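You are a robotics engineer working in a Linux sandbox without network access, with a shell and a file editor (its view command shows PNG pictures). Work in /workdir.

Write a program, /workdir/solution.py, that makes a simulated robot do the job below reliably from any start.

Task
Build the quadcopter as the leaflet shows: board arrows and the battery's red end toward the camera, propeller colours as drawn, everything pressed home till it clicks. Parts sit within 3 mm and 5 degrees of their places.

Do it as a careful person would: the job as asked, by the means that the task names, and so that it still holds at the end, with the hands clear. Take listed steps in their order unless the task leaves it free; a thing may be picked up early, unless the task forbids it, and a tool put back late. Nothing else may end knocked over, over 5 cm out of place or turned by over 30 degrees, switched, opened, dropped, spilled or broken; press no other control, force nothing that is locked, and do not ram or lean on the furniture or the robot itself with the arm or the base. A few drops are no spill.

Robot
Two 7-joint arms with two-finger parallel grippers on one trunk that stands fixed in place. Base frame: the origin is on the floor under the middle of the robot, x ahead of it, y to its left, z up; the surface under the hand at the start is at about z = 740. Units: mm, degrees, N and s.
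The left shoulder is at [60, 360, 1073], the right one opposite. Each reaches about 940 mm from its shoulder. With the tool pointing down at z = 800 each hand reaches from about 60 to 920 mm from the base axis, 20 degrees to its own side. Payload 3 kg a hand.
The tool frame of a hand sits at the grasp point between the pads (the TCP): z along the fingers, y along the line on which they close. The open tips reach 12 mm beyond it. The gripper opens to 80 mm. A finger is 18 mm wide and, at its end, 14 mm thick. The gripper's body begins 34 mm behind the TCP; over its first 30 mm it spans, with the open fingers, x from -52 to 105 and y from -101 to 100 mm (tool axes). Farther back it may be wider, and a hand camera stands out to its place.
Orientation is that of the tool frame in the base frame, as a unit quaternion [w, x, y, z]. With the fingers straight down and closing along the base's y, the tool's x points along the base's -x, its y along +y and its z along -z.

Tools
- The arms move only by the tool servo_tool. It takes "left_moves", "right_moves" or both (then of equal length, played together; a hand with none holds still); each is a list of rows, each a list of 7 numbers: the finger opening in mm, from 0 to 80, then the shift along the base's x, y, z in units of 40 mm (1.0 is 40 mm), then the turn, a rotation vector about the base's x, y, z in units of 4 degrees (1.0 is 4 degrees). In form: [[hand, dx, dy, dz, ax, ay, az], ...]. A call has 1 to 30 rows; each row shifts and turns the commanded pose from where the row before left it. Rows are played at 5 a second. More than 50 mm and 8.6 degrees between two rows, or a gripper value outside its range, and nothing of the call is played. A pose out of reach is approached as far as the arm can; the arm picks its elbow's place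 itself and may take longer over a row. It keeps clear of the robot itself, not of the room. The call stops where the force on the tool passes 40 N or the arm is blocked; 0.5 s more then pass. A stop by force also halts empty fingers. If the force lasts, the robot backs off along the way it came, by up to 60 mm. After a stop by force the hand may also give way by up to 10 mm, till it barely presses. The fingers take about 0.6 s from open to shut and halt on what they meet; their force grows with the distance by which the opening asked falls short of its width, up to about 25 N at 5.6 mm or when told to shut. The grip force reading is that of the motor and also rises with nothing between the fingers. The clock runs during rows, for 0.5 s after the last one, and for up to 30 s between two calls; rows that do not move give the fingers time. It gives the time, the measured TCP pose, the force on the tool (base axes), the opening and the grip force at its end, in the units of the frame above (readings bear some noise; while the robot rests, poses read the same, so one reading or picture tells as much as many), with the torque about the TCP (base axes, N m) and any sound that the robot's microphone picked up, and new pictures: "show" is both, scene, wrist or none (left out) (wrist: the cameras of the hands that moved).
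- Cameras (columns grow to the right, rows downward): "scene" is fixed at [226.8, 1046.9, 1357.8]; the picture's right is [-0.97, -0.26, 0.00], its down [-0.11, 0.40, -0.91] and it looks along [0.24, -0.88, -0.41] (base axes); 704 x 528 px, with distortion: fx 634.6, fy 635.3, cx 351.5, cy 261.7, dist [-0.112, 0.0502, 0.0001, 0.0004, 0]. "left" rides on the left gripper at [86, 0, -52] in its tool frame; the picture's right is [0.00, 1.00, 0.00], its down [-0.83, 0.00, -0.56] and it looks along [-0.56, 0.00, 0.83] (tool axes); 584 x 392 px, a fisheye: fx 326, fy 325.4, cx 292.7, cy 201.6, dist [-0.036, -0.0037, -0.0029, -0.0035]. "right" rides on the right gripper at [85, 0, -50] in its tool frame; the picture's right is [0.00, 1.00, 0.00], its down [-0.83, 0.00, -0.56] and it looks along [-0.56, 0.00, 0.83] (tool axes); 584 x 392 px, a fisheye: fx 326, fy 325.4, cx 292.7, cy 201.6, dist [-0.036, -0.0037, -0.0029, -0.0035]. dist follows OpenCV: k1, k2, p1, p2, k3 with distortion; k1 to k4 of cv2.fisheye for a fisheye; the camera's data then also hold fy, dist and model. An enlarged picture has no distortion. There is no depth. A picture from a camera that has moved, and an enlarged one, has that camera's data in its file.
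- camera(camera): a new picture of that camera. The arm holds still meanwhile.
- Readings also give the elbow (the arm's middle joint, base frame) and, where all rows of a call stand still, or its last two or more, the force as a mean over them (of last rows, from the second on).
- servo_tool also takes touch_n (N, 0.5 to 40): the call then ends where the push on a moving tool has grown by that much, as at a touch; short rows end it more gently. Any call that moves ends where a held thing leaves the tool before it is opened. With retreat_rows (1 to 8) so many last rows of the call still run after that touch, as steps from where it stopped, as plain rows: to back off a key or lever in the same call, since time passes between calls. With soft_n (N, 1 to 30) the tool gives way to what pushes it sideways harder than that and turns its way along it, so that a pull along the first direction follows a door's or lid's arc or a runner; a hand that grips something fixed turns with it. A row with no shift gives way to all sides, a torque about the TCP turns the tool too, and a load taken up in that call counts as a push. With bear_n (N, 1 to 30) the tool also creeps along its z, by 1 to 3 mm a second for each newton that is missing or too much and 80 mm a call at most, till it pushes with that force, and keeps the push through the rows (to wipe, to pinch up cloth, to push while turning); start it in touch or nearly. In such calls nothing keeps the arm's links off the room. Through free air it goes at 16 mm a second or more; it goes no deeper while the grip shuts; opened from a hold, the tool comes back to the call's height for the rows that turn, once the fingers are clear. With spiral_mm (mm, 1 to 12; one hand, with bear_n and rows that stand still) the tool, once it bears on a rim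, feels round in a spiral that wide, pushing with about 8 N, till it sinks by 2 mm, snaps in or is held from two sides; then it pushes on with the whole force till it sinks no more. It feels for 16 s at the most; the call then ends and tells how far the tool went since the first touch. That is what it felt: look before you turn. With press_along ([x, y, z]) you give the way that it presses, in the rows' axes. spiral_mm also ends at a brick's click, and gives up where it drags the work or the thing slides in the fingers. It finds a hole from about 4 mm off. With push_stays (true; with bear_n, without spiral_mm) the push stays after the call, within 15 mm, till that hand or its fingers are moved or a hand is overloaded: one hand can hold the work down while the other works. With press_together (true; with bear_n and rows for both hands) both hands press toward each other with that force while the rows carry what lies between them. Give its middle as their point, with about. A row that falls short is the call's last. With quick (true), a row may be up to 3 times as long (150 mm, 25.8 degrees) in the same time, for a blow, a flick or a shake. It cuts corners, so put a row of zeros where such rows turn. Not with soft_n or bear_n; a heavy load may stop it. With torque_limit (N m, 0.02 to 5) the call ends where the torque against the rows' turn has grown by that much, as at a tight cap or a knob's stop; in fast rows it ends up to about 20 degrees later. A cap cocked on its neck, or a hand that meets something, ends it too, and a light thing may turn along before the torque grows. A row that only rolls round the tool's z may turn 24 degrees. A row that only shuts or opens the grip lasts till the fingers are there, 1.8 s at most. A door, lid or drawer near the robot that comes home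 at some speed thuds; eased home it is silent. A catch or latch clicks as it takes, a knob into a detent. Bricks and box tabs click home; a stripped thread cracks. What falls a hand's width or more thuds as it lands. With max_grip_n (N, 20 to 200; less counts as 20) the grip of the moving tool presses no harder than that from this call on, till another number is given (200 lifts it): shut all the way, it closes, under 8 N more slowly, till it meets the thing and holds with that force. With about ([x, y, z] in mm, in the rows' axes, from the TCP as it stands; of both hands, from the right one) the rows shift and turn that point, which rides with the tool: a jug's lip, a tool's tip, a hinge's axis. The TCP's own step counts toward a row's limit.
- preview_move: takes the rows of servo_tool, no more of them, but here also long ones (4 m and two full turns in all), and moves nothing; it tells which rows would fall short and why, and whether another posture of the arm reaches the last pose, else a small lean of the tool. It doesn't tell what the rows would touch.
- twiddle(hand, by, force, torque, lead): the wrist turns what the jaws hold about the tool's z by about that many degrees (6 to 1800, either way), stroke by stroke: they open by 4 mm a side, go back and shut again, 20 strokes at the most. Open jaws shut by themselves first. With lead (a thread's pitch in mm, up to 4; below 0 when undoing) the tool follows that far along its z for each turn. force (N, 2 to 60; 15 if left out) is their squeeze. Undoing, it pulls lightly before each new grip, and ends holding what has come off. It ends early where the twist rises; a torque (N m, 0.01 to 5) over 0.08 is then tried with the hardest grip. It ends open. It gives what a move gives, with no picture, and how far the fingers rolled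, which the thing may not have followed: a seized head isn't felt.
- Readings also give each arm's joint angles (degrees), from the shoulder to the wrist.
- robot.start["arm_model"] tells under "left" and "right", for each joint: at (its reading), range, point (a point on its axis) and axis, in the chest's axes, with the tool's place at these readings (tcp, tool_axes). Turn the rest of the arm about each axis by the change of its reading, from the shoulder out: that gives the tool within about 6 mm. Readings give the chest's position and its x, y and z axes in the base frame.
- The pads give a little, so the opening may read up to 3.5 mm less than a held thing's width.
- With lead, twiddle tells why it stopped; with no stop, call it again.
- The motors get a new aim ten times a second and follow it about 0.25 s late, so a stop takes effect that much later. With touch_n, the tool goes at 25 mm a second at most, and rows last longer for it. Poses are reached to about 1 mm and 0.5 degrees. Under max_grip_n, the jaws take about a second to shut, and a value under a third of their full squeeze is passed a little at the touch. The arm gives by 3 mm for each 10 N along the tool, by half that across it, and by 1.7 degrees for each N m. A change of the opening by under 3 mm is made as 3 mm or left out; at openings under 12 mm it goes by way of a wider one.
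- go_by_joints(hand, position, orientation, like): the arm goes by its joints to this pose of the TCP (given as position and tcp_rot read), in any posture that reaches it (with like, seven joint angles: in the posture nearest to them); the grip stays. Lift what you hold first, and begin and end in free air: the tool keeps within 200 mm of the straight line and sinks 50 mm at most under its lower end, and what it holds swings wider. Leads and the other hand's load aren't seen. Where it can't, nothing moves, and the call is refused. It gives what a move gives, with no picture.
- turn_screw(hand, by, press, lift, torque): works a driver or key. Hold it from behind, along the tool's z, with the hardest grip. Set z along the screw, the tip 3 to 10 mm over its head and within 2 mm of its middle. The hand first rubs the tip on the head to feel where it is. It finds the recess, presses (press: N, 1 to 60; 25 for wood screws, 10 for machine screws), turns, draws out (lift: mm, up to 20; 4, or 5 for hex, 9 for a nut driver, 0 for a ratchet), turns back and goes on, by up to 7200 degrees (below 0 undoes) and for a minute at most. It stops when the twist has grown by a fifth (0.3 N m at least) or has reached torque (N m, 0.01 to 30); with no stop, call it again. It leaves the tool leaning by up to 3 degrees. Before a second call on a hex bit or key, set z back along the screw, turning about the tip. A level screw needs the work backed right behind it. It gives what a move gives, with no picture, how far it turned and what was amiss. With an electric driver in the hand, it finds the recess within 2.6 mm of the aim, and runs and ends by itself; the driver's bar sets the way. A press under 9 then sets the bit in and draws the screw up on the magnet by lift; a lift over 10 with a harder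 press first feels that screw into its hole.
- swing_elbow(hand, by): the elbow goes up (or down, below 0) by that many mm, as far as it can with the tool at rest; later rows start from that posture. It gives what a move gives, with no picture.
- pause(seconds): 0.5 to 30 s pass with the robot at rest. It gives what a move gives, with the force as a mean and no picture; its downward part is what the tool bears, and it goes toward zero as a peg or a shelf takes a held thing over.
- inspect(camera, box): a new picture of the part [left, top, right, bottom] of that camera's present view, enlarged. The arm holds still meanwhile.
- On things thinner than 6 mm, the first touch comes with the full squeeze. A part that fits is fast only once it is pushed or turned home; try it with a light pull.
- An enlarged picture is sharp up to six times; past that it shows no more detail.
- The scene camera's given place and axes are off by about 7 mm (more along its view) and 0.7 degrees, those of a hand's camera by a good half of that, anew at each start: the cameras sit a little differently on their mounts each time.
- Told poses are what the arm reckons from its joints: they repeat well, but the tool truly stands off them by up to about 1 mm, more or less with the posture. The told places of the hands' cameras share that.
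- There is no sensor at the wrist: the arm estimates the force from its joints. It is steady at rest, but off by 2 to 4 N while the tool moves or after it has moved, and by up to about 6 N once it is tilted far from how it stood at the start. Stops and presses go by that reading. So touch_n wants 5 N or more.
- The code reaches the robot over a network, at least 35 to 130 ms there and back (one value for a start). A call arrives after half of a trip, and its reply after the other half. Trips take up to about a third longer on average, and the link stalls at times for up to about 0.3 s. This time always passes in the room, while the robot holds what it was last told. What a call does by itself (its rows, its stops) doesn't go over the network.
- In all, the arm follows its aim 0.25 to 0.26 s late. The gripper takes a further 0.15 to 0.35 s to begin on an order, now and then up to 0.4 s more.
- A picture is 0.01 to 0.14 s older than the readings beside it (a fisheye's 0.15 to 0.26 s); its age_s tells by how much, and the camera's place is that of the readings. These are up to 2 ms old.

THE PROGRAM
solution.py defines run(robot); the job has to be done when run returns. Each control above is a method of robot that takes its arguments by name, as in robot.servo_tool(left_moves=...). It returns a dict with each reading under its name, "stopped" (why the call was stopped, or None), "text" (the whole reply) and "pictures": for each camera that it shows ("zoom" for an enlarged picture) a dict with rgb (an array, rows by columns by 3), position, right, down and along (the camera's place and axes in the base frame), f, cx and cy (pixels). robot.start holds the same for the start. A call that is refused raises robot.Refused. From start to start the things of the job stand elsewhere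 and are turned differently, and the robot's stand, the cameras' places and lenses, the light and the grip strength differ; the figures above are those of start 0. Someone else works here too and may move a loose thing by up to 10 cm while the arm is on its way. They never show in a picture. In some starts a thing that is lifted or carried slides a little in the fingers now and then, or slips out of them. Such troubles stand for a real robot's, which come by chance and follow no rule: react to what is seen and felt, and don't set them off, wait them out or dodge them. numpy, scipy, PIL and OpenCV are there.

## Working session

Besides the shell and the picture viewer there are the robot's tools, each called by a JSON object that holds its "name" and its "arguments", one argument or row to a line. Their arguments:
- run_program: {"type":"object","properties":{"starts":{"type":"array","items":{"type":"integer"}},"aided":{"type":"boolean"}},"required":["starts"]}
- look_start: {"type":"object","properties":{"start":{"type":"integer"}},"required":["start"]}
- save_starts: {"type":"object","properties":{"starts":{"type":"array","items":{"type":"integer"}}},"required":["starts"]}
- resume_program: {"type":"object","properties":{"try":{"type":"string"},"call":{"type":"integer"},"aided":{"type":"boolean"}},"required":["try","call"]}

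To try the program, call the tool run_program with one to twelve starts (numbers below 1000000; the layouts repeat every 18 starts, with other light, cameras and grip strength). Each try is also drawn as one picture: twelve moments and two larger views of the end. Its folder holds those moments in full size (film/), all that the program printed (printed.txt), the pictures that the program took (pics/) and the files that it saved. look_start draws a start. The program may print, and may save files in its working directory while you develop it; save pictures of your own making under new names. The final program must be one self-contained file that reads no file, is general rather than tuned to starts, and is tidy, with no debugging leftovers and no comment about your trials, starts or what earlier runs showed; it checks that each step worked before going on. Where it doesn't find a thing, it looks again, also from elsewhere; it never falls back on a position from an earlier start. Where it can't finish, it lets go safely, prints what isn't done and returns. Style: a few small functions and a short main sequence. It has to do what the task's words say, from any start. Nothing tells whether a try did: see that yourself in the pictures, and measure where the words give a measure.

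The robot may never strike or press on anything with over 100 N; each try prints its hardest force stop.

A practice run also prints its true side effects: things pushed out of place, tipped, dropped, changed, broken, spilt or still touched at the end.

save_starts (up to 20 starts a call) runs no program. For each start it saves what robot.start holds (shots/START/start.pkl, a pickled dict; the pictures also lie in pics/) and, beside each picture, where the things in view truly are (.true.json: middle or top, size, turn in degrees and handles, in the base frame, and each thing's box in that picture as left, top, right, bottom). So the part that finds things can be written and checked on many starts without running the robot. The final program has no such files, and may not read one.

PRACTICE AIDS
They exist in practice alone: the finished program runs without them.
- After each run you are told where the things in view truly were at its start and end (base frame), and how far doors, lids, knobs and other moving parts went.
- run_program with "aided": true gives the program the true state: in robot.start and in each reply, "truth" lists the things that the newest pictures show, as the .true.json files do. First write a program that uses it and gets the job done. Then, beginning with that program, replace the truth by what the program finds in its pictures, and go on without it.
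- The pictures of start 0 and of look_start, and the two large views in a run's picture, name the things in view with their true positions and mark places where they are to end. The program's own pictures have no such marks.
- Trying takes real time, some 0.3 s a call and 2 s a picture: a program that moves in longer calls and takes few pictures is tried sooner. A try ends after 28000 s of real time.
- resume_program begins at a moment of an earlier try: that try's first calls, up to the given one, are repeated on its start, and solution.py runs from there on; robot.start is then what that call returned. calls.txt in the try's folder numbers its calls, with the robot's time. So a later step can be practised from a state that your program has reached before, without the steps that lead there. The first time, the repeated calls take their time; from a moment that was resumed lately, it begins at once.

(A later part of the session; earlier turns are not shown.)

{"name": "run_program", "arguments": {
  "starts": [1105,1115,1101,1114]
}}

```text
start 1105: the program ran to its end; ended at 885 s after 555 calls; force stops 0; side effects: none; picture: runs/045_start1105/film.png
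truly, at the start (base frame, mm): quadcopter frame middle [611.0, 116.0, 760.0], turned 167.0 degrees; green motor board middle [452.0, -18.0, 745.0], turned 57.0 degrees; purple flight board middle [416.0, -89.0, 745.0], turned 112.0 degrees; black camera middle [804.0, -101.0, 751.0], turned 58.0 degrees; yellow flight battery middle [523.0, 303.0, 750.0], turned 169.0 degrees; red canopy middle [598.0, -303.0, 755.0], turned -21.0 degrees; white aerial middle [775.0, 187.0, 747.0], turned -11.0 degrees; quadcopter motor middle [398.0, 117.0, 754.0], turned 39.0 degrees; quadcopter motor middle [391.0, 278.0, 754.0], turned 152.0 degrees; quadcopter motor middle [525.0, -331.0, 754.0], turned -64.0 degrees; quadcopter motor middle [447.0, 283.0, 754.0], turned -134.0 degrees; orange propeller middle [525.0, -104.0, 768.0], turned -85.0 degrees; orange propeller middle [631.0, 375.0, 768.0], turned -108.0 degrees; blue propeller middle [580.0, -103.0, 768.0], turned -86.0 degrees; blue propeller middle [684.0, 363.0, 768.0], turned -105.0 degrees; short peg board middle [553.0, -103.0, 755.0], turned -89.0 degrees
truly, at the end (base frame, mm): quadcopter frame middle [610.0, 118.0, 760.0], turned 164.0 degrees; green motor board middle [577.0, 128.0, 761.0], turned 164.0 degrees; purple flight board middle [577.0, 128.0, 771.0], turned 164.0 degrees; black camera middle [528.0, 142.0, 767.0], turned 165.0 degrees; yellow flight battery middle [644.0, 109.0, 767.0], turned 164.0 degrees; red canopy middle [577.0, 128.0, 772.0], turned 164.0 degrees; white aerial middle [694.0, 95.0, 793.0], turned -112.0 degrees; quadcopter motor middle [512.0, 61.0, 771.0], turned 27.0 degrees; quadcopter motor middle [556.0, 219.0, 771.0], turned 100.0 degrees; quadcopter motor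 middle [656.0, 20.0, 771.0], turned -53.0 degrees; quadcopter motor middle [701.0, 178.0, 771.0], turned -164.0 degrees; orange propeller middle [512.0, 61.0, 781.0], turned -16.0 degrees; orange propeller middle [701.0, 178.0, 781.0], turned -15.0 degrees; blue propeller middle [556.0, 219.0, 781.0], turned -16.0 degrees; blue propeller middle [656.0, 20.0, 781.0], turned -14.0 degrees; blue receiver box middle [549.0, 521.0, 748.0], turned 8.0 degrees
The quadcopter is built.
cpu 111

start 1115: the program ran to its end; ended at 899 s after 586 calls; force stops 0; side effects: none; picture: runs/045_start1115/film.png
truly, at the start (base frame, mm): quadcopter frame middle [605.0, 47.0, 760.0], turned -11.0 degrees; green motor board middle [543.0, -225.0, 745.0], turned -152.0 degrees; purple flight board middle [504.0, -319.0, 745.0], turned -141.0 degrees; black camera middle [438.0, -128.0, 751.0], turned 40.0 degrees; yellow flight battery middle [782.0, 6.0, 750.0], turned 46.0 degrees; red canopy middle [513.0, -467.0, 755.0], turned -42.0 degrees; white aerial middle [552.0, 224.0, 747.0], turned 92.0 degrees; quadcopter motor middle [704.0, -110.0, 754.0], turned 134.0 degrees; quadcopter motor middle [445.0, 197.0, 754.0], turned 135.0 degrees; quadcopter motor middle [570.0, -161.0, 754.0], turned -159.0 degrees; quadcopter motor middle [483.0, 297.0, 754.0], turned 127.0 degrees; orange propeller middle [712.0, -240.0, 768.0], turned -100.0 degrees; orange propeller middle [650.0, 260.0, 768.0], turned -80.0 degrees; blue propeller middle [765.0, -253.0, 768.0], turned -101.0 degrees; blue propeller middle [703.0, 274.0, 768.0], turned -77.0 degrees; blue receiver box middle [599.0, 421.0, 748.0], turned 8.0 degrees
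truly, at the end (base frame, mm): quadcopter frame middle [602.0, 44.0, 760.0], turned -13.0 degrees; green motor board middle [634.0, 36.0, 761.0], turned -13.0 degrees; purple flight board middle [635.0, 36.0, 771.0], turned -13.0 degrees; black camera middle [685.0, 24.0, 767.0], turned -13.0 degrees; yellow flight battery middle [567.0, 52.0, 767.0], turned -14.0 degrees; red canopy middle [635.0, 36.0, 772.0], turned 167.0 degrees; white aerial middle [517.0, 64.0, 793.0], turned 72.0 degrees; quadcopter motor middle [659.0, -54.0, 771.0], turned 146.0 degrees; quadcopter motor middle [513.0, -19.0, 771.0], turned 129.0 degrees; quadcopter motor middle [551.0, 140.0, 771.0], turned -132.0 degrees; quadcopter motor middle [697.0, 106.0, 771.0], turned 128.0 degrees; orange propeller middle [513.0, -19.0, 781.0], turned 169.0 degrees; orange propeller middle [697.0, 106.0, 781.0], turned -13.0 degrees; blue propeller middle [551.0, 140.0, 781.0], turned -16.0 degrees; blue propeller middle [659.0, -54.0, 781.0], turned -13.0 degrees; blue receiver box middle [599.0, 421.0, 748.0], turned 8.0 degrees
The quadcopter is built.
cpu 129

start 1101: the program ran to its end; ended at 823 s after 558 calls; force stops 0; side effects: none; picture: runs/045_start1101/film.png
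truly, at the start (base frame, mm): quadcopter frame middle [631.0, -82.0, 760.0], turned -5.0 degrees; green motor board middle [401.0, -476.0, 745.0], turned 125.0 degrees; purple flight board middle [442.0, -256.0, 745.0], turned 72.0 degrees; black camera middle [463.0, -339.0, 751.0], turned -132.0 degrees; yellow flight battery middle [461.0, 91.0, 750.0], turned 78.0 degrees; red canopy middle [445.0, -93.0, 755.0], turned -77.0 degrees; white aerial middle [407.0, 288.0, 747.0], turned 76.0 degrees; quadcopter motor middle [353.0, -80.0, 754.0], turned 70.0 degrees; quadcopter motor middle [460.0, -20.0, 754.0], turned 28.0 degrees; quadcopter motor middle [481.0, -170.0, 754.0], turned -160.0 degrees; quadcopter motor middle [685.0, 61.0, 754.0], turned 112.0 degrees; orange propeller middle [583.0, -278.0, 768.0], turned -84.0 degrees; orange propeller middle [576.0, 229.0, 768.0], turned -132.0 degrees; blue propeller middle [638.0, -277.0, 768.0], turned -85.0 degrees; blue propeller middle [620.0, 196.0, 768.0], turned -129.0 degrees; short peg board middle [610.0, -277.0, 755.0], turned -88.0 degrees
truly, at the end (base frame, mm): quadcopter frame middle [632.0, -83.0, 760.0], turned -6.0 degrees; purple flight board middle [666.0, -86.0, 771.0], turned -6.0 degrees; black camera middle [718.0, -92.0, 767.0], turned -6.0 degrees; yellow flight battery middle [597.0, -79.0, 767.0], turned -6.0 degrees; red canopy middle [666.0, -86.0, 772.0], turned -6.0 degrees; white aerial middle [546.0, -74.0, 793.0], turned 79.0 degrees; quadcopter motor middle [720.0, -10.0, 771.0], turned 142.0 degrees; quadcopter motor middle [571.0, 6.0, 771.0], turned 23.0 degrees; quadcopter motor middle [702.0, -173.0, 771.0], turned 146.0 degrees; quadcopter motor middle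 [553.0, -157.0, 771.0], turned 66.0 degrees; orange propeller middle [720.0, -10.0, 781.0], turned 174.0 degrees; orange propeller middle [553.0, -157.0, 781.0], turned 176.0 degrees; blue propeller middle [702.0, -173.0, 781.0], turned 174.0 degrees; blue propeller middle [571.0, 6.0, 781.0], turned -6.0 degrees; blue receiver box middle [499.0, 371.0, 748.0], turned 8.0 degrees; brown mailer right inner wall middle [449.0, 481.0, 741.0], turned to -0.0 degrees (shut 90.0, open 0.0)
truly, parts that move: brown mailer right inner wall turns from 90 (shut) to 0 (open) degrees: -0 at the start, -0 to -0 on the way, -0 at the end
The quadcopter is built.
cpu 119

start 1114: the program ran to its end; ended at 947 s after 614 calls; force stops 0; side effects: none; picture: runs/045_start1114/film.png
truly, at the start (base frame, mm): quadcopter frame middle [682.0, 67.0, 760.0], turned -81.0 degrees; green motor board middle [757.0, -278.0, 745.0], turned 124.0 degrees; purple flight board middle [434.0, 178.0, 745.0], turned 102.0 degrees; black camera middle [498.0, 1.0, 751.0], turned -141.0 degrees; yellow flight battery middle [702.0, 371.0, 750.0], turned 63.0 degrees; red canopy middle [457.0, -183.0, 755.0], turned 122.0 degrees; white aerial middle [497.0, 137.0, 747.0], turned 3.0 degrees; quadcopter motor middle [455.0, 240.0, 754.0], turned 30.0 degrees; quadcopter motor middle [565.0, 262.0, 754.0], turned 157.0 degrees; quadcopter motor middle [539.0, 192.0, 754.0], turned -177.0 degrees; quadcopter motor middle [436.0, 25.0, 754.0], turned 157.0 degrees; orange propeller middle [611.0, -140.0, 768.0], turned -80.0 degrees; orange propeller middle [492.0, 377.0, 768.0], turned -99.0 degrees; blue propeller middle [665.0, -134.0, 768.0], turned -81.0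 degrees; blue propeller middle [547.0, 372.0, 768.0], turned -96.0 degrees; long peg board middle [547.0, 372.0, 755.0], turned -94.0 degrees
truly, at the end (base frame, mm): quadcopter frame middle [679.0, 64.0, 760.0], turned -81.0 degrees; black camera middle [693.0, -21.0, 767.0], turned -81.0 degrees; yellow flight battery middle [673.0, 99.0, 767.0], turned -81.0 degrees; red canopy middle [685.0, 30.0, 772.0], turned -81.0 degrees; white aerial middle [665.0, 150.0, 793.0], turned -65.0 degrees; quadcopter motor middle [773.0, -1.0, 771.0], turned -87.0 degrees; quadcopter motor middle [587.0, 120.0, 771.0], turned 157.0 degrees; quadcopter motor middle [748.0, 147.0, 771.0], turned -140.0 degrees; quadcopter motor middle [611.0, -28.0, 771.0], turned 149.0 degrees; orange propeller middle [587.0, 120.0, 781.0], turned -83.0 degrees; orange propeller middle [773.0, -1.0, 781.0], turned -79.0 degrees; blue propeller middle [748.0, 147.0, 781.0], turned -81.0 degrees; blue propeller middle [611.0, -28.0, 781.0], turned 99.0 degrees; long peg board middle [546.0, 373.0, 755.0], turned -94.0 degrees; blue receiver box middle [549.0, 521.0, 748.0], turned 8.0 degrees
Trouble: the blue propeller sits askew in the fingers
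Trouble: the blue propeller has moved
The quadcopter is built.
cpu 143
```

{"name": "run_program", "arguments": {
  "starts": [1102,1107,1108,1110]
}}

```text
start 1102: the program ran to its end; ended at 999 s after 607 calls; force stops 0; side effects: none; picture: runs/046_start1102/film.png
truly, at the start (base frame, mm): quadcopter frame middle [631.0, 59.0, 760.0], turned 91.0 degrees; green motor board middle [482.0, -269.0, 745.0], turned -12.0 degrees; purple flight board middle [416.0, -225.0, 745.0], turned -13.0 degrees; black camera middle [614.0, -67.0, 751.0], turned -162.0 degrees; yellow flight battery middle [360.0, 86.0, 750.0], turned 4.0 degrees; red canopy middle [481.0, -95.0, 755.0], turned 175.0 degrees; white aerial middle [508.0, 164.0, 747.0], turned 116.0 degrees; quadcopter motor middle [426.0, -348.0, 754.0], turned 44.0 degrees; quadcopter motor middle [376.0, -31.0, 754.0], turned 95.0 degrees; quadcopter motor middle [423.0, 154.0, 754.0], turned -63.0 degrees; quadcopter motor middle [480.0, 19.0, 754.0], turned 93.0 degrees; orange propeller middle [598.0, -290.0, 768.0], turned -81.0 degrees; orange propeller middle [455.0, 299.0, 768.0], turned -105.0 degrees; blue propeller middle [653.0, -286.0, 768.0], turned -82.0 degrees; blue propeller middle [509.0, 289.0, 768.0], turned -102.0 degrees; blue receiver box middle [499.0, 421.0, 748.0], turned 8.0 degrees
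truly, at the end (base frame, mm): quadcopter frame middle [634.0, 56.0, 760.0], turned 91.0 degrees; green motor board middle [633.0, 90.0, 761.0], turned 91.0 degrees; purple flight board middle [633.0, 90.0, 771.0], turned 91.0 degrees; black camera middle [632.0, 142.0, 767.0], turned 91.0 degrees; yellow flight battery middle [634.0, 21.0, 767.0], turned 91.0 degrees; red canopy middle [633.0, 90.0, 772.0], turned 90.0 degrees; white aerial middle [635.0, -31.0, 793.0], turned 66.0 degrees; quadcopter motor middle [717.0, -14.0, 771.0], turned 177.0 degrees; quadcopter motor middle [553.0, -16.0, 771.0], turned 126.0 degrees; quadcopter motor middle [715.0, 136.0, 771.0], turned 1.0 degrees; quadcopter motor middle [551.0, 134.0, 771.0], turned 99.0 degrees; orange propeller middle [551.0, 134.0, 781.0], turned -89.0 degrees; orange propeller middle [717.0, -14.0, 781.0], turned -88.0 degrees; blue propeller middle [553.0, -16.0, 781.0], turned -88.0 degrees; blue propeller middle [715.0, 136.0, 781.0], turned -88.0 degrees; blue receiver box middle [499.0, 421.0, 748.0], turned 8.0 degrees
The quadcopter is built.
cpu 129

start 1107: the program ran to its end; ended at 879 s after 575 calls; force stops 0; side effects: none; picture: runs/046_start1107/film.png
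truly, at the start (base frame, mm): quadcopter frame middle [498.0, -88.0, 760.0], turned 92.0 degrees; green motor board middle [372.0, -268.0, 745.0], turned 153.0 degrees; purple flight board middle [387.0, -464.0, 745.0], turned -134.0 degrees; black camera middle [693.0, -391.0, 751.0], turned -141.0 degrees; yellow flight battery middle [452.0, 80.0, 750.0], turned -6.0 degrees; red canopy middle [560.0, -514.0, 755.0], turned 85.0 degrees; white aerial middle [719.0, 31.0, 747.0], turned -92.0 degrees; quadcopter motor middle [322.0, -196.0, 754.0], turned 174.0 degrees; quadcopter motor middle [415.0, 298.0, 755.0], turned 173.0 degrees; quadcopter motor middle [332.0, -55.0, 754.0], turned 13.0 degrees; quadcopter motor middle [322.0, -6.0, 754.0], turned 87.0 degrees; orange propeller middle [506.0, -306.0, 768.0], turned -74.0 degrees; orange propeller middle [578.0, 212.0, 768.0], turned -91.0 degrees; blue propeller middle [560.0, -294.0, 768.0], turned -75.0 degrees; blue propeller middle [633.0, 216.0, 768.0], turned -88.0 degrees; long peg board middle [633.0, 216.0, 755.0], turned -86.0 degrees
truly, at the end (base frame, mm): quadcopter frame middle [508.0, -85.0, 760.0], turned 90.0 degrees; green motor board middle [508.0, -51.0, 761.0], turned 90.0 degrees; purple flight board middle [509.0, -51.0, 771.0], turned 90.0 degrees; black camera middle [509.0, 1.0, 767.0], turned 89.0 degrees; yellow flight battery middle [508.0, -120.0, 767.0], turned 90.0 degrees; red canopy middle [509.0, -51.0, 772.0], turned 90.0 degrees; white aerial middle [508.0, -172.0, 793.0], turned -156.0 degrees; quadcopter motor middle [426.0, -155.0, 771.0], turned -177.0 degrees; quadcopter motor middle [590.0, -156.0, 771.0], turned 1.0 degrees; quadcopter motor middle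 [427.0, -5.0, 771.0], turned 22.0 degrees; quadcopter motor middle [591.0, -6.0, 771.0], turned 49.0 degrees; orange propeller middle [590.0, -156.0, 781.0], turned 87.0 degrees; orange propeller middle [427.0, -5.0, 781.0], turned -91.0 degrees; blue propeller middle [426.0, -155.0, 781.0], turned -91.0 degrees; blue propeller middle [591.0, -6.0, 781.0], turned -90.0 degrees; blue receiver box middle [499.0, 371.0, 748.0], turned 8.0 degrees
Trouble: something is in the way of the fingers
The quadcopter is built.
cpu 124

start 1108: the program ran to its end; ended at 916 s after 567 calls; force stops 0; side effects: none; picture: runs/046_start1108/film.png
truly, at the start (base frame, mm): quadcopter frame middle [526.0, 41.0, 760.0], turned 77.0 degrees; green motor board middle [648.0, -154.0, 745.0], turned -7.0 degrees; purple flight board middle [571.0, -305.0, 745.0], turned -31.0 degrees; black camera middle [358.0, -303.0, 751.0], turned -40.0 degrees; yellow flight battery middle [431.0, 278.0, 750.0], turned -70.0 degrees; red canopy middle [670.0, -261.0, 755.0], turned -26.0 degrees; white aerial middle [713.0, 120.0, 747.0], turned 98.0 degrees; quadcopter motor middle [371.0, -185.0, 754.0], turned -120.0 degrees; quadcopter motor middle [351.0, -83.0, 754.0], turned 69.0 degrees; quadcopter motor middle [420.0, -260.0, 754.0], turned 27.0 degrees; quadcopter motor middle [361.0, 21.0, 754.0], turned -74.0 degrees; orange propeller middle [503.0, -200.0, 768.0], turned -83.0 degrees; orange propeller middle [536.0, 265.0, 768.0], turned -102.0 degrees; blue propeller middle [558.0, -198.0, 768.0], turned -84.0 degrees; blue propeller middle [591.0, 259.0, 768.0], turned -99.0 degrees; short peg board middle [530.0, -199.0, 755.0], turned -87.0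 degrees
truly, at the end (base frame, mm): quadcopter frame middle [531.0, 38.0, 760.0], turned 73.0 degrees; green motor board middle [540.0, 71.0, 761.0], turned 73.0 degrees; purple flight board middle [541.0, 71.0, 771.0], turned 73.0 degrees; black camera middle [555.0, 120.0, 767.0], turned 74.0 degrees; yellow flight battery middle [520.0, 4.0, 767.0], turned 73.0 degrees; red canopy middle [541.0, 71.0, 772.0], turned 74.0 degrees; white aerial middle [505.0, -45.0, 793.0], turned -53.0 degrees; quadcopter motor middle [475.0, 138.0, 771.0], turned 48.0 degrees; quadcopter motor middle [589.0, -53.0, 771.0], turned 87.0 degrees; quadcopter motor middle [432.0, -6.0, 771.0], turned 95.0 degrees; quadcopter motor middle [632.0, 90.0, 771.0], turned -107.0 degrees; orange propeller middle [589.0, -53.0, 781.0], turned -109.0 degrees; orange propeller middle [475.0, 138.0, 781.0], turned -107.0 degrees; blue propeller middle [632.0, 90.0, 781.0], turned -107.0 degrees; blue propeller middle [432.0, -6.0, 781.0], turned -104.0 degrees; blue receiver box middle [499.0, 471.0, 748.0], turned 8.0 degrees
The quadcopter is built.
cpu 109

start 1110: the program ran to its end; ended at 1303 s after 698 calls; force stops 1, the hardest at 40 N; side effects: none; picture: runs/046_start1110/film.png
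truly, at the start (base frame, mm): quadcopter frame middle [619.0, 44.0, 760.0], turned -90.0 degrees; green motor board middle [787.0, 47.0, 745.0], turned -38.0 degrees; purple flight board middle [435.0, -254.0, 745.0], turned -71.0 degrees; black camera middle [475.0, -93.0, 751.0], turned 33.0 degrees; yellow flight battery middle [634.0, 193.0, 750.0], turned 5.0 degrees; red canopy middle [711.0, -299.0, 755.0], turned 109.0 degrees; white aerial middle [763.0, 46.0, 752.0], turned 107.0 degrees; quadcopter motor middle [489.0, -332.0, 754.0], turned 0.0 degrees; quadcopter motor middle [798.0, 158.0, 754.0], turned 87.0 degrees; quadcopter motor middle [484.0, 68.0, 754.0], turned 118.0 degrees; quadcopter motor middle [556.0, 213.0, 754.0], turned -121.0 degrees; orange propeller middle [546.0, -166.0, 768.0], turned -95.0 degrees; orange propeller middle [660.0, 311.0, 768.0], turned -99.0 degrees; blue propeller middle [600.0, -175.0, 768.0], turned -96.0 degrees; blue propeller middle [715.0, 307.0, 768.0], turned -96.0 degrees; short peg board middle [573.0, -171.0, 755.0], turned -99.0 degrees
truly, at the end (base frame, mm): quadcopter frame middle [621.0, 41.0, 760.0], turned -91.0 degrees; purple flight board middle [620.0, 7.0, 771.0], turned -91.0 degrees; black camera middle [619.0, -44.0, 767.0], turned -91.0 degrees; yellow flight battery middle [621.0, 77.0, 767.0], turned -91.0 degrees; red canopy middle [620.0, 7.0, 772.0], turned 89.0 degrees; white aerial middle [622.0, 128.0, 793.0], turned 121.0 degrees; quadcopter motor middle [701.0, -39.0, 771.0], turned 23.0 degrees; quadcopter motor middle [704.0, 111.0, 771.0], turned 28.0 degrees; quadcopter motor middle [540.0, 114.0, 771.0], turned 105.0 degrees; quadcopter motor middle [537.0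, -36.0, 771.0], turned -151.0 degrees; orange propeller middle [540.0, 114.0, 781.0], turned -92.0 degrees; orange propeller middle [701.0, -39.0, 781.0], turned -91.0 degrees; blue propeller middle [537.0, -36.0, 781.0], turned -91.0 degrees; blue propeller middle [704.0, 111.0, 781.0], turned -91.0 degrees; blue receiver box middle [599.0, 471.0, 748.0], turned 8.0 degrees
Trouble: the hand was stopped on its way
Trouble: the aerial has moved
The quadcopter is built.
cpu 288
```

```bash
ls -lt --time-style=full-iso /workdir/runs/04[5-9]*/trace.txt | awk '{print $7,$9}'
```

```text
08:11:44.638238337 /workdir/runs/046_start1110/trace.txt
08:06:52.581658292 /workdir/runs/046_start1102/trace.txt
08:05:11.372273611 /workdir/runs/046_start1107/trace.txt
08:05:09.269661238 /workdir/runs/046_start1108/trace.txt
07:48:13.296047477 /workdir/runs/045_start1114/trace.txt
07:48:01.638839539 /workdir/runs/045_start1115/trace.txt
07:47:11.154903781 /workdir/runs/045_start1105/trace.txt
07:46:49.486902867 /workdir/runs/045_start1101/trace.txt
```

```bash
cd /workdir/dev; ls; cat mk.sh mkfinal.sh; wc -l p*.py; ls /workdir/runs | tail -20
```

```text
X7.pkl
a.py
b1.py
b2.py
b3.py
b4.py
ba.py
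brief.sh
c1.py
core.py
det.sh
devlog.py
e1.py
e10.py
e11.py
e12.py
e13.py
e2.py
e3.py
e4.py
e5.py
e6.py
e7.py
e8.py
e9.py
ed.py
fake.py
frame.pkl
gmap.py
kin.py
lg.py
lst.py
map0.py
mk.sh
mkfinal.sh
mont.py
multi.py
odd.py
odd.sh
old
ortho.py
p0_head.py
p1_geometry.py
p2_models.py
p3_vision.py
p4_arm.py
p5_room.py
p6_plan.py
p7_skills.py
p8_main.py
plans.py
res.sh
show.py
sq.sh
st.py
t1.py
t10.py
t2.py
t3.py
t4.py
t5.py
t6.py
t7.py
t8.py
t9.py
xlib.py
#!/bin/bash
cd /workdir/dev; cat p[0-9]_*.py devlog.py $1 > ../solution.py; python3 -c "import ast;ast.parse(open('/workdir/solution.py').read())"
#!/bin/bash
cd /workdir/dev; cat p[0-9]_*.py | grep -v '#dev$' > ../solution.py; python3 -c "import ast;ast.parse(open('/workdir/solution.py').read())"; wc -l ../solution.py
   26 p0_head.py
  127 p1_geometry.py
  131 p2_models.py
  302 p3_vision.py
  224 p4_arm.py
  128 p5_room.py
  241 p6_plan.py
  480 p7_skills.py
   49 p8_main.py
   22 plans.py
 1730 total
040_start1082
040_start1084
040_start1086
040_start1087
040_start1091
040_start1093
040_start1095
040_start1097
041_start1097
042_start1097
043_start1097
044_start1097
045_start1101
045_start1105
045_start1114
045_start1115
046_start1102
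046_start1107
046_start1108
046_start1110
```

```bash
cd /workdir/dev; cat p0_head.py p1_geometry.py p2_models.py
```

```text
"""Builds the quadcopter of the leaflet with two arms.

Every part has a small 3D model whose edges are fitted to the pictures of the hand cameras: on the table
before the grasp, in the fingers over its place, and on the frame afterwards.  Lengths are in mm, angles in
degrees, and poses are 4 x 4 matrices in the base frame unless a name says otherwise.
"""
import itertools
from contextlib import suppress
from dataclasses import dataclass
from functools import reduce

import cv2
import numpy as np
from scipy.optimize import least_squares
from scipy.spatial import ConvexHull
from scipy.spatial.transform import Rotation


class Astray(Exception):
    """A thing is not where it was thought to be, or a step did not work.  near tells where to look, and weight
    how much patience it uses up."""

    def __init__(self, message, near, weight=1):
        super().__init__(message)
        self.near, self.weight = np.array(near[:2]), weight


# ---------------------------------------------------------------- poses and shapes

def pose(x=0.0, y=0.0, z=0.0, yaw=0.0, pitch=0.0, roll=0.0):
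    T = np.eye(4)
    T[:3, :3] = Rotation.from_euler("ZXY", [yaw, roll, pitch], degrees=True).as_matrix()
    T[:3, 3] = x, y, z
    return T


def shift(vector):
    T = np.eye(4)
    T[:3, 3] = vector
    return T


def twist(step):
    """The pose of a shift (mm) and a rotation vector (radians)."""
    T = np.eye(4)
    T[:3, :3], T[:3, 3] = cv2.Rodrigues(np.array(step[3:6], float))[0], step[:3]
    return T


def untwist(T):
    return np.r_[T[:3, 3], Rotation.from_matrix(T[:3, :3]).as_rotvec()]


inv = np.linalg.inv
UP = np.array([0.0, 0.0, 1.0])


def apply(T, points):
    return np.asarray(points, float) @ T[:3, :3].T + T[:3, 3]


def unit(v):
    return v / (np.linalg.norm(v, axis=-1, keepdims=True) + 1e-12)


def heading(vector):
    return np.degrees(np.arctan2(vector[1], vector[0]))


def angle(a, b):
    return np.degrees(np.arccos(np.clip(np.sum(unit(a) * unit(b), -1), -1, 1)))


def ring(radius, z, x=0.0, y=0.0, corners=32):
    a = np.linspace(0, 2 * np.pi, corners, endpoint=False)
    return np.c_[x + radius * np.cos(a), y + radius * np.sin(a), np.full(corners, z)]


def outline(length, width, z, x=0.0, y=0.0, corner=0.0):
    """A level rectangle, its corners rounded."""
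    points = []
    for quarter, (sx, sy) in enumerate([(1, 1), (-1, 1), (-1, -1), (1, -1)]):
        for a in (quarter + np.linspace(0, 1, 5 if corner else 1)) * np.pi / 2:
            points.append([x + sx * (length / 2 - corner) + corner * np.cos(a),
                           y + sy * (width / 2 - corner) + corner * np.sin(a), z])
    return np.array(points)


def mirrored(half, z):
    """A level polygon from its half on the +y side."""
    return np.array([(x, y, z) for x, y in half] + [(x, -y, z) for x, y in half[::-1] if y])


def prism(base, top):
    return np.r_[base, base * [1, 1, 0] + [0, 0, top]]


def lathe(profile, x=0.0, y=0.0, corners=32):
    return np.vstack([ring(radius, z, x, y, corners) for radius, z in profile])


def pillow(length, width, height, fillet):
    """A box with rounded edges that stands on z = 0."""
    arc = [(fillet * np.sin(a), fillet * (1 - np.cos(a))) for a in np.radians([1, 22, 45, 68, 90])]
    return np.vstack([outline(length - 2 * (fillet - r), width - 2 * (fillet - r), z, corner=r)
                      for r, rise in arc for z in (rise, height - rise)])


class Shape:
    """Convex solids and closed lines, as points along the edges that a camera may see."""

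    def __init__(self, solids, lines=(), step=1.0):
        self.solids, self.lines, self.hulls, edges = solids, list(lines), [], []
        for corners in solids:
            hull = ConvexHull(corners)
            self.hulls.append(np.unique(hull.equations.round(4), axis=0))
            face, k = np.nonzero(hull.neighbors > np.arange(len(hull.simplices))[:, None])
            ends = corners[hull.simplices[face[:, None], (k[:, None] + [1, 2]) % 3]]
            normals = np.stack([hull.equations[face, :3], hull.equations[hull.neighbors[face, k], :3]], 1)
            edges.append(np.concatenate([ends, normals], 1)[angle(normals[:, 0], normals[:, 1]) > 1])
        for line in lines:
            up = np.tile(UP, (len(line), 1))
            edges.append(np.stack([line, np.roll(line, 1, 0), up, -up], 1))
        a, b, n1, n2 = np.concatenate(edges).transpose(1, 0, 2)
        length = np.linalg.norm(b - a, axis=1)
        count = np.ceil(length / step).astype(int)
        edge = np.repeat(np.arange(len(a)), count)
        share = np.concatenate([(np.arange(n) + 0.5) / n for n in count])
        self.points = a[edge] + (b - a)[edge] * share[:, None]
        self.tangents, self.n1, self.n2 = unit(b - a)[edge], n1[edge], n2[edge]
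        self.weights = (length / np.maximum(count, 1))[edge]
        self.crease = angle(self.n1, self.n2) > 27
        self.corners = np.vstack([*solids, *lines])
        self.middle = (self.corners.min(0) + self.corners.max(0)) / 2
        self.radius = np.linalg.norm(self.corners - self.middle, axis=1).max()

    def hides(self, points, eye):
        """Which of the points lie behind a solid as seen from the eye (all in the shape's own frame)."""
        rays = unit(eye - points)
        hidden = np.zeros(len(points), bool)
        for planes in self.hulls:
            slope = rays @ planes[:, :3].T + 1e-9
            reach = -(points @ planes[:, :3].T + planes[:, 3] + 0.05) / slope
            enter = np.where(slope < 0, reach, 0).max(1)
            hidden |= np.maximum(enter, 0) < np.where(slope > 0, reach, np.inf).min(1)
        return hidden

    def visible(self, eye):
        rays = unit(eye - self.points)
        a, b = np.sum(rays * self.n1, 1), np.sum(rays * self.n2, 1)
        found = np.nonzero((a * b < 0) | (self.crease & (a > 0) & (b > 0)))[0]
        return found[~self.hides(self.points[found], eye)]


# ---------------------------------------------------------------- the kit (x forward, z up from the underside)

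TABLE = 740.0
DECK = 16.0
CUPS = [(75, 82), (75, -82), (-75, -82), (-75, 82)]
CORNERS = list(itertools.product((-15.25, 15.25), repeat=2))


def frame_shape():
    solids = [prism(mirrored([(88, 13), (60, 27), (-6, 27), (-80, 18), (-100, 8)], 10), DECK),
              prism(outline(75.9, 31.9, DECK, -39.5, corner=1.5), 22),
              prism(outline(21.7, 24.7, DECK, 76, corner=1.5), 21), prism(ring(7, DECK, -91), 26)]
    lines = [outline(72.3, 28.3, 22, -39.5), outline(18.15, 21.15, 21, 76), ring(4.2, 26, -91)]
    for x, y in CUPS:
        strut = apply(pose(x, y, yaw=np.degrees(np.arctan2(y, x))), prism(outline(59, 13.1, 10, -45.5), DECK))
        solids += [prism(ring(17.1, 10, x, y), 22), strut]
        lines.append(ring(15, 22, x, y))
    solids += [lathe([(1.5, DECK), (1.5, 39.5), (0.5, 41)], 30 + x, y, 16) for x, y in CORNERS]
    for side in (1, -1):
        solids += [prism(outline(27.7, 1.7, DECK, 30, side * 21.6), 18.6),
                   prism(outline(2.8, 27.7, DECK, 30 + side * 24.05), 18.6)]
    return Shape(solids, lines, 2.0)


def board_shape():
    solids = [prism(outline(38, 38, 4.15, corner=3.7), 5.8), prism(outline(18, 15, 5.8), 8.3)]
    solids += [prism(outline(18, 5.8, 1, y=y), 8.8) for y in (16.1, -16.1)]
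    solids += [prism(ring(3.7, 0, x, y, 24), 10) for x, y in CORNERS]
    arrow = mirrored([(8.6, 0), (-0.1, 6.45), (-0.1, 2.1), (-8.1, 2.1)], 8.3)
    return Shape(solids, [ring(1.7, 10, x, y, 16) for x, y in CORNERS] + [arrow], 0.8)


def camera_shape():
    lens = apply(pose(z=13.8, pitch=90), lathe([(5.4, 7.8), (6.5, 12.2), (6.5, 19.3)]))
    return Shape([pillow(15.7, 18.85, 22.1, 1.15), lens], [], 0.6)


def battery_shape():
    return Shape([pillow(70, 26.1, 21, 1.9)], [np.array([[23.7, -11, 21], [23.7, 11, 21]])], 0.8)


def canopy_shape():
    shell = np.r_[prism(outline(57, 51, 0, corner=4.1), 26), outline(51, 45, 31, corner=5)]
    return Shape([shell], [outline(2.75, 25.75, 31, 6 * k, corner=1.35) for k in range(-3, 4)], 0.8)


def motor_shape():
    shaft = lathe([(2.5, 19.8), (2.5, 27.5), (1.5, 29)], corners=16)
    return Shape([prism(ring(14, 0), 7.05), prism(ring(13.88, 7.05), 19.83), shaft], [], 0.6)


def aerial_shape():
    return Shape([lathe([(2.4, 0), (3, 1), (3, 8)]), prism(ring(5.1, 8), 16.1), prism(ring(2.2, 16.1), 50),
                  lathe([(5, 50), (9.05, 54), (9.05, 68.1), (7, 70.2)])], [], 0.6)


def propeller_shape(hand):
    radii = [8, 12, 17, 23, 29, 35, 41, 46, 50.7]
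    upper = [radii, [4.7, 6.5, 8.05, 8.9, 8.5, 7, 4.35, 1.4, -2], [7, 7.7, 8.15, 8.25, 7.8, 7.1, 6.35, 5.75, 5]]
    lower = [radii, [-4.5, -6.3, -7.95, -9.25, -9.65, -9.3, -8.25, -7.1, -4.5], [2.4, 1.8, 1.3, 1.1, 1.4, 2.1, 2.95, 3.65, 4.1]]
    blade = np.r_[np.transpose(upper), np.transpose(lower)[::-1]] * [1, hand, 1]
    return Shape([prism(ring(7.53, 0), 9)], [ring(2.5, 0, corners=16), ring(2.5, 9, corners=16), blade, blade * [-1, -1, 1]], 0.7)


def hand_shape(opening):
    solids = [prism(outline(40, 200, 34), 100)]
    for side in (1, -1):
        pad, joint, slide = side * (opening / 2 + np.array([7, 12, 13]))
        solids += [prism(outline(18, 14, -12, y=pad), 6),
                   np.r_[outline(19, 8, 6, y=joint), prism(outline(22, 27, 23, y=slide), 36)]]
    return Shape(solids, step=50)


@dataclass(eq=False)
class Kind:
    """A kind of part: how it is told, held and put in."""
    name: str
    shape: Shape
    colour: str
    patch: tuple                            # middle and size of what has that colour
    holds: list = ()                        # point, line of closing, width, least height of the finger tips
    spare: list = ()                        # more holds, good only for moving it on the table
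    entry: float = 0                        # how far over its seat it first meets something
    top: float = 0                          # where it is pressed home
    topple: float = 0                       # the lean from which it falls back into its usual way of lying
    turns: tuple = (0,)                     # the yaws that look alike
    rests: tuple = (pose(), pose(z=12))     # how it may lie on the table or a peg board, the usual way first
    light: tuple = ()                       # points on top that are lighter than those at the other end

    def lean(self, T):
        """How far a pose is tipped from the usual way of lying."""
        return abs(angle(T[2, :3], UP) - angle(self.rests[0][2, :3], UP))


def across(yaws, width, tip, z, x=0):
    return [((x, 0, z), pose(yaw=yaw)[:3, 1], width, tip) for yaw in yaws]


ROUND = range(0, 360, 20)
FRAME = Kind("frame", frame_shape(), "white", (0, 0, DECK, 30), rests=(pose(), pose(z=-10), pose(z=10)))
GREEN, PURPLE = (Kind(colour + " board", board_shape(), colour, (0, 0, 6, 11),
                      holds=across([0], 38, tip, 5), spare=across([90], 38, 1.2, 5), entry=entry, top=8.8, topple=70,
                      light=((1.3, 3.4, 8.3), (1.3, -3.4, 8.3)))
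                 for colour, tip, entry in (("green", 3.4, 25), ("purple", 1.5, 15)))
CAMERA = Kind("camera", camera_shape(), "black", (3, 0, 15, 7),
              holds=across([0], 19, 6.8, 11), spare=across([90], 27, 3, 12, 5.5), entry=5, top=22, topple=22)
BATTERY = Kind("battery", battery_shape(), "yellow", (-6, 0, 18, 13),
               holds=across([0], 26, 7.8, 10.5), spare=across([90], 70, 3, 10.5), entry=6, top=21, topple=35,
               light=((-30, 8, 21), (-30, 0, 21), (-30, -8, 21)))
CANOPY = Kind("canopy", canopy_shape(), "red", (0, 0, 22, 20),
              holds=across([0], 51, 7.8, 14), spare=across([90], 57, 5, 14), entry=25, top=31, topple=35, turns=(0, 180))
MOTOR = Kind("motor", motor_shape(), "red", (0, 0, 15, 9),
             holds=across(range(0, 180, 20), 28, 7.8, 10), entry=6, top=20, topple=42, turns=ROUND)
AERIAL = Kind("aerial", aerial_shape(), "white", (0, 0, 61, 6),
              holds=across([0], 18, 1.5, 61), spare=[((0, 0, 35), UP, 70, 1), *across([0], 4.4, 1, 40), *across([0], 10, 1, 12)],
              entry=8, top=70, topple=60, turns=ROUND,
              rests=(pose(z=4.4, pitch=85.3), pose(z=16, pitch=96), pose(z=2.5, pitch=71), pose(z=16.4, pitch=85.3)))
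# A propeller is held a little turned, so that the raised edges of its blades stay clear of the pads.
ORANGE, BLUE = (Kind(colour + " propeller", propeller_shape(hand), colour, (0, 0, 5, 20),
                     holds=across([6 * hand, 11 * hand], 15, 2, 4.5), spare=[((0, 0, 4.5), UP, 9, 2)],
                     entry=9, top=9, topple=78, turns=(0, 180), rests=(pose(z=24), pose(), pose(z=12)))
                for colour, hand in (("orange", 1), ("blue", -1)))
PROPELLERS = ORANGE, BLUE
KINDS = [BATTERY, CANOPY, MOTOR, GREEN, PURPLE, ORANGE, BLUE, AERIAL, CAMERA]

# The leaflet: each step lists (kind, seat on the frame).
STEPS = [[(GREEN, pose(30, 0, DECK))], [(PURPLE, pose(30, 0, DECK + 10))], [(CAMERA, pose(76, 0, DECK))],
         [(BATTERY, pose(-39.5, 0, DECK))], [(CANOPY, pose(30, 0, DECK))],
         [(MOTOR, pose(x, y, DECK)) for x, y in CUPS], [(AERIAL, pose(-91, 0, 18))],
         [(kind, pose(x, y, DECK + 20.6)) for kind, (x, y) in zip(PROPELLERS * 2, CUPS)]]
```

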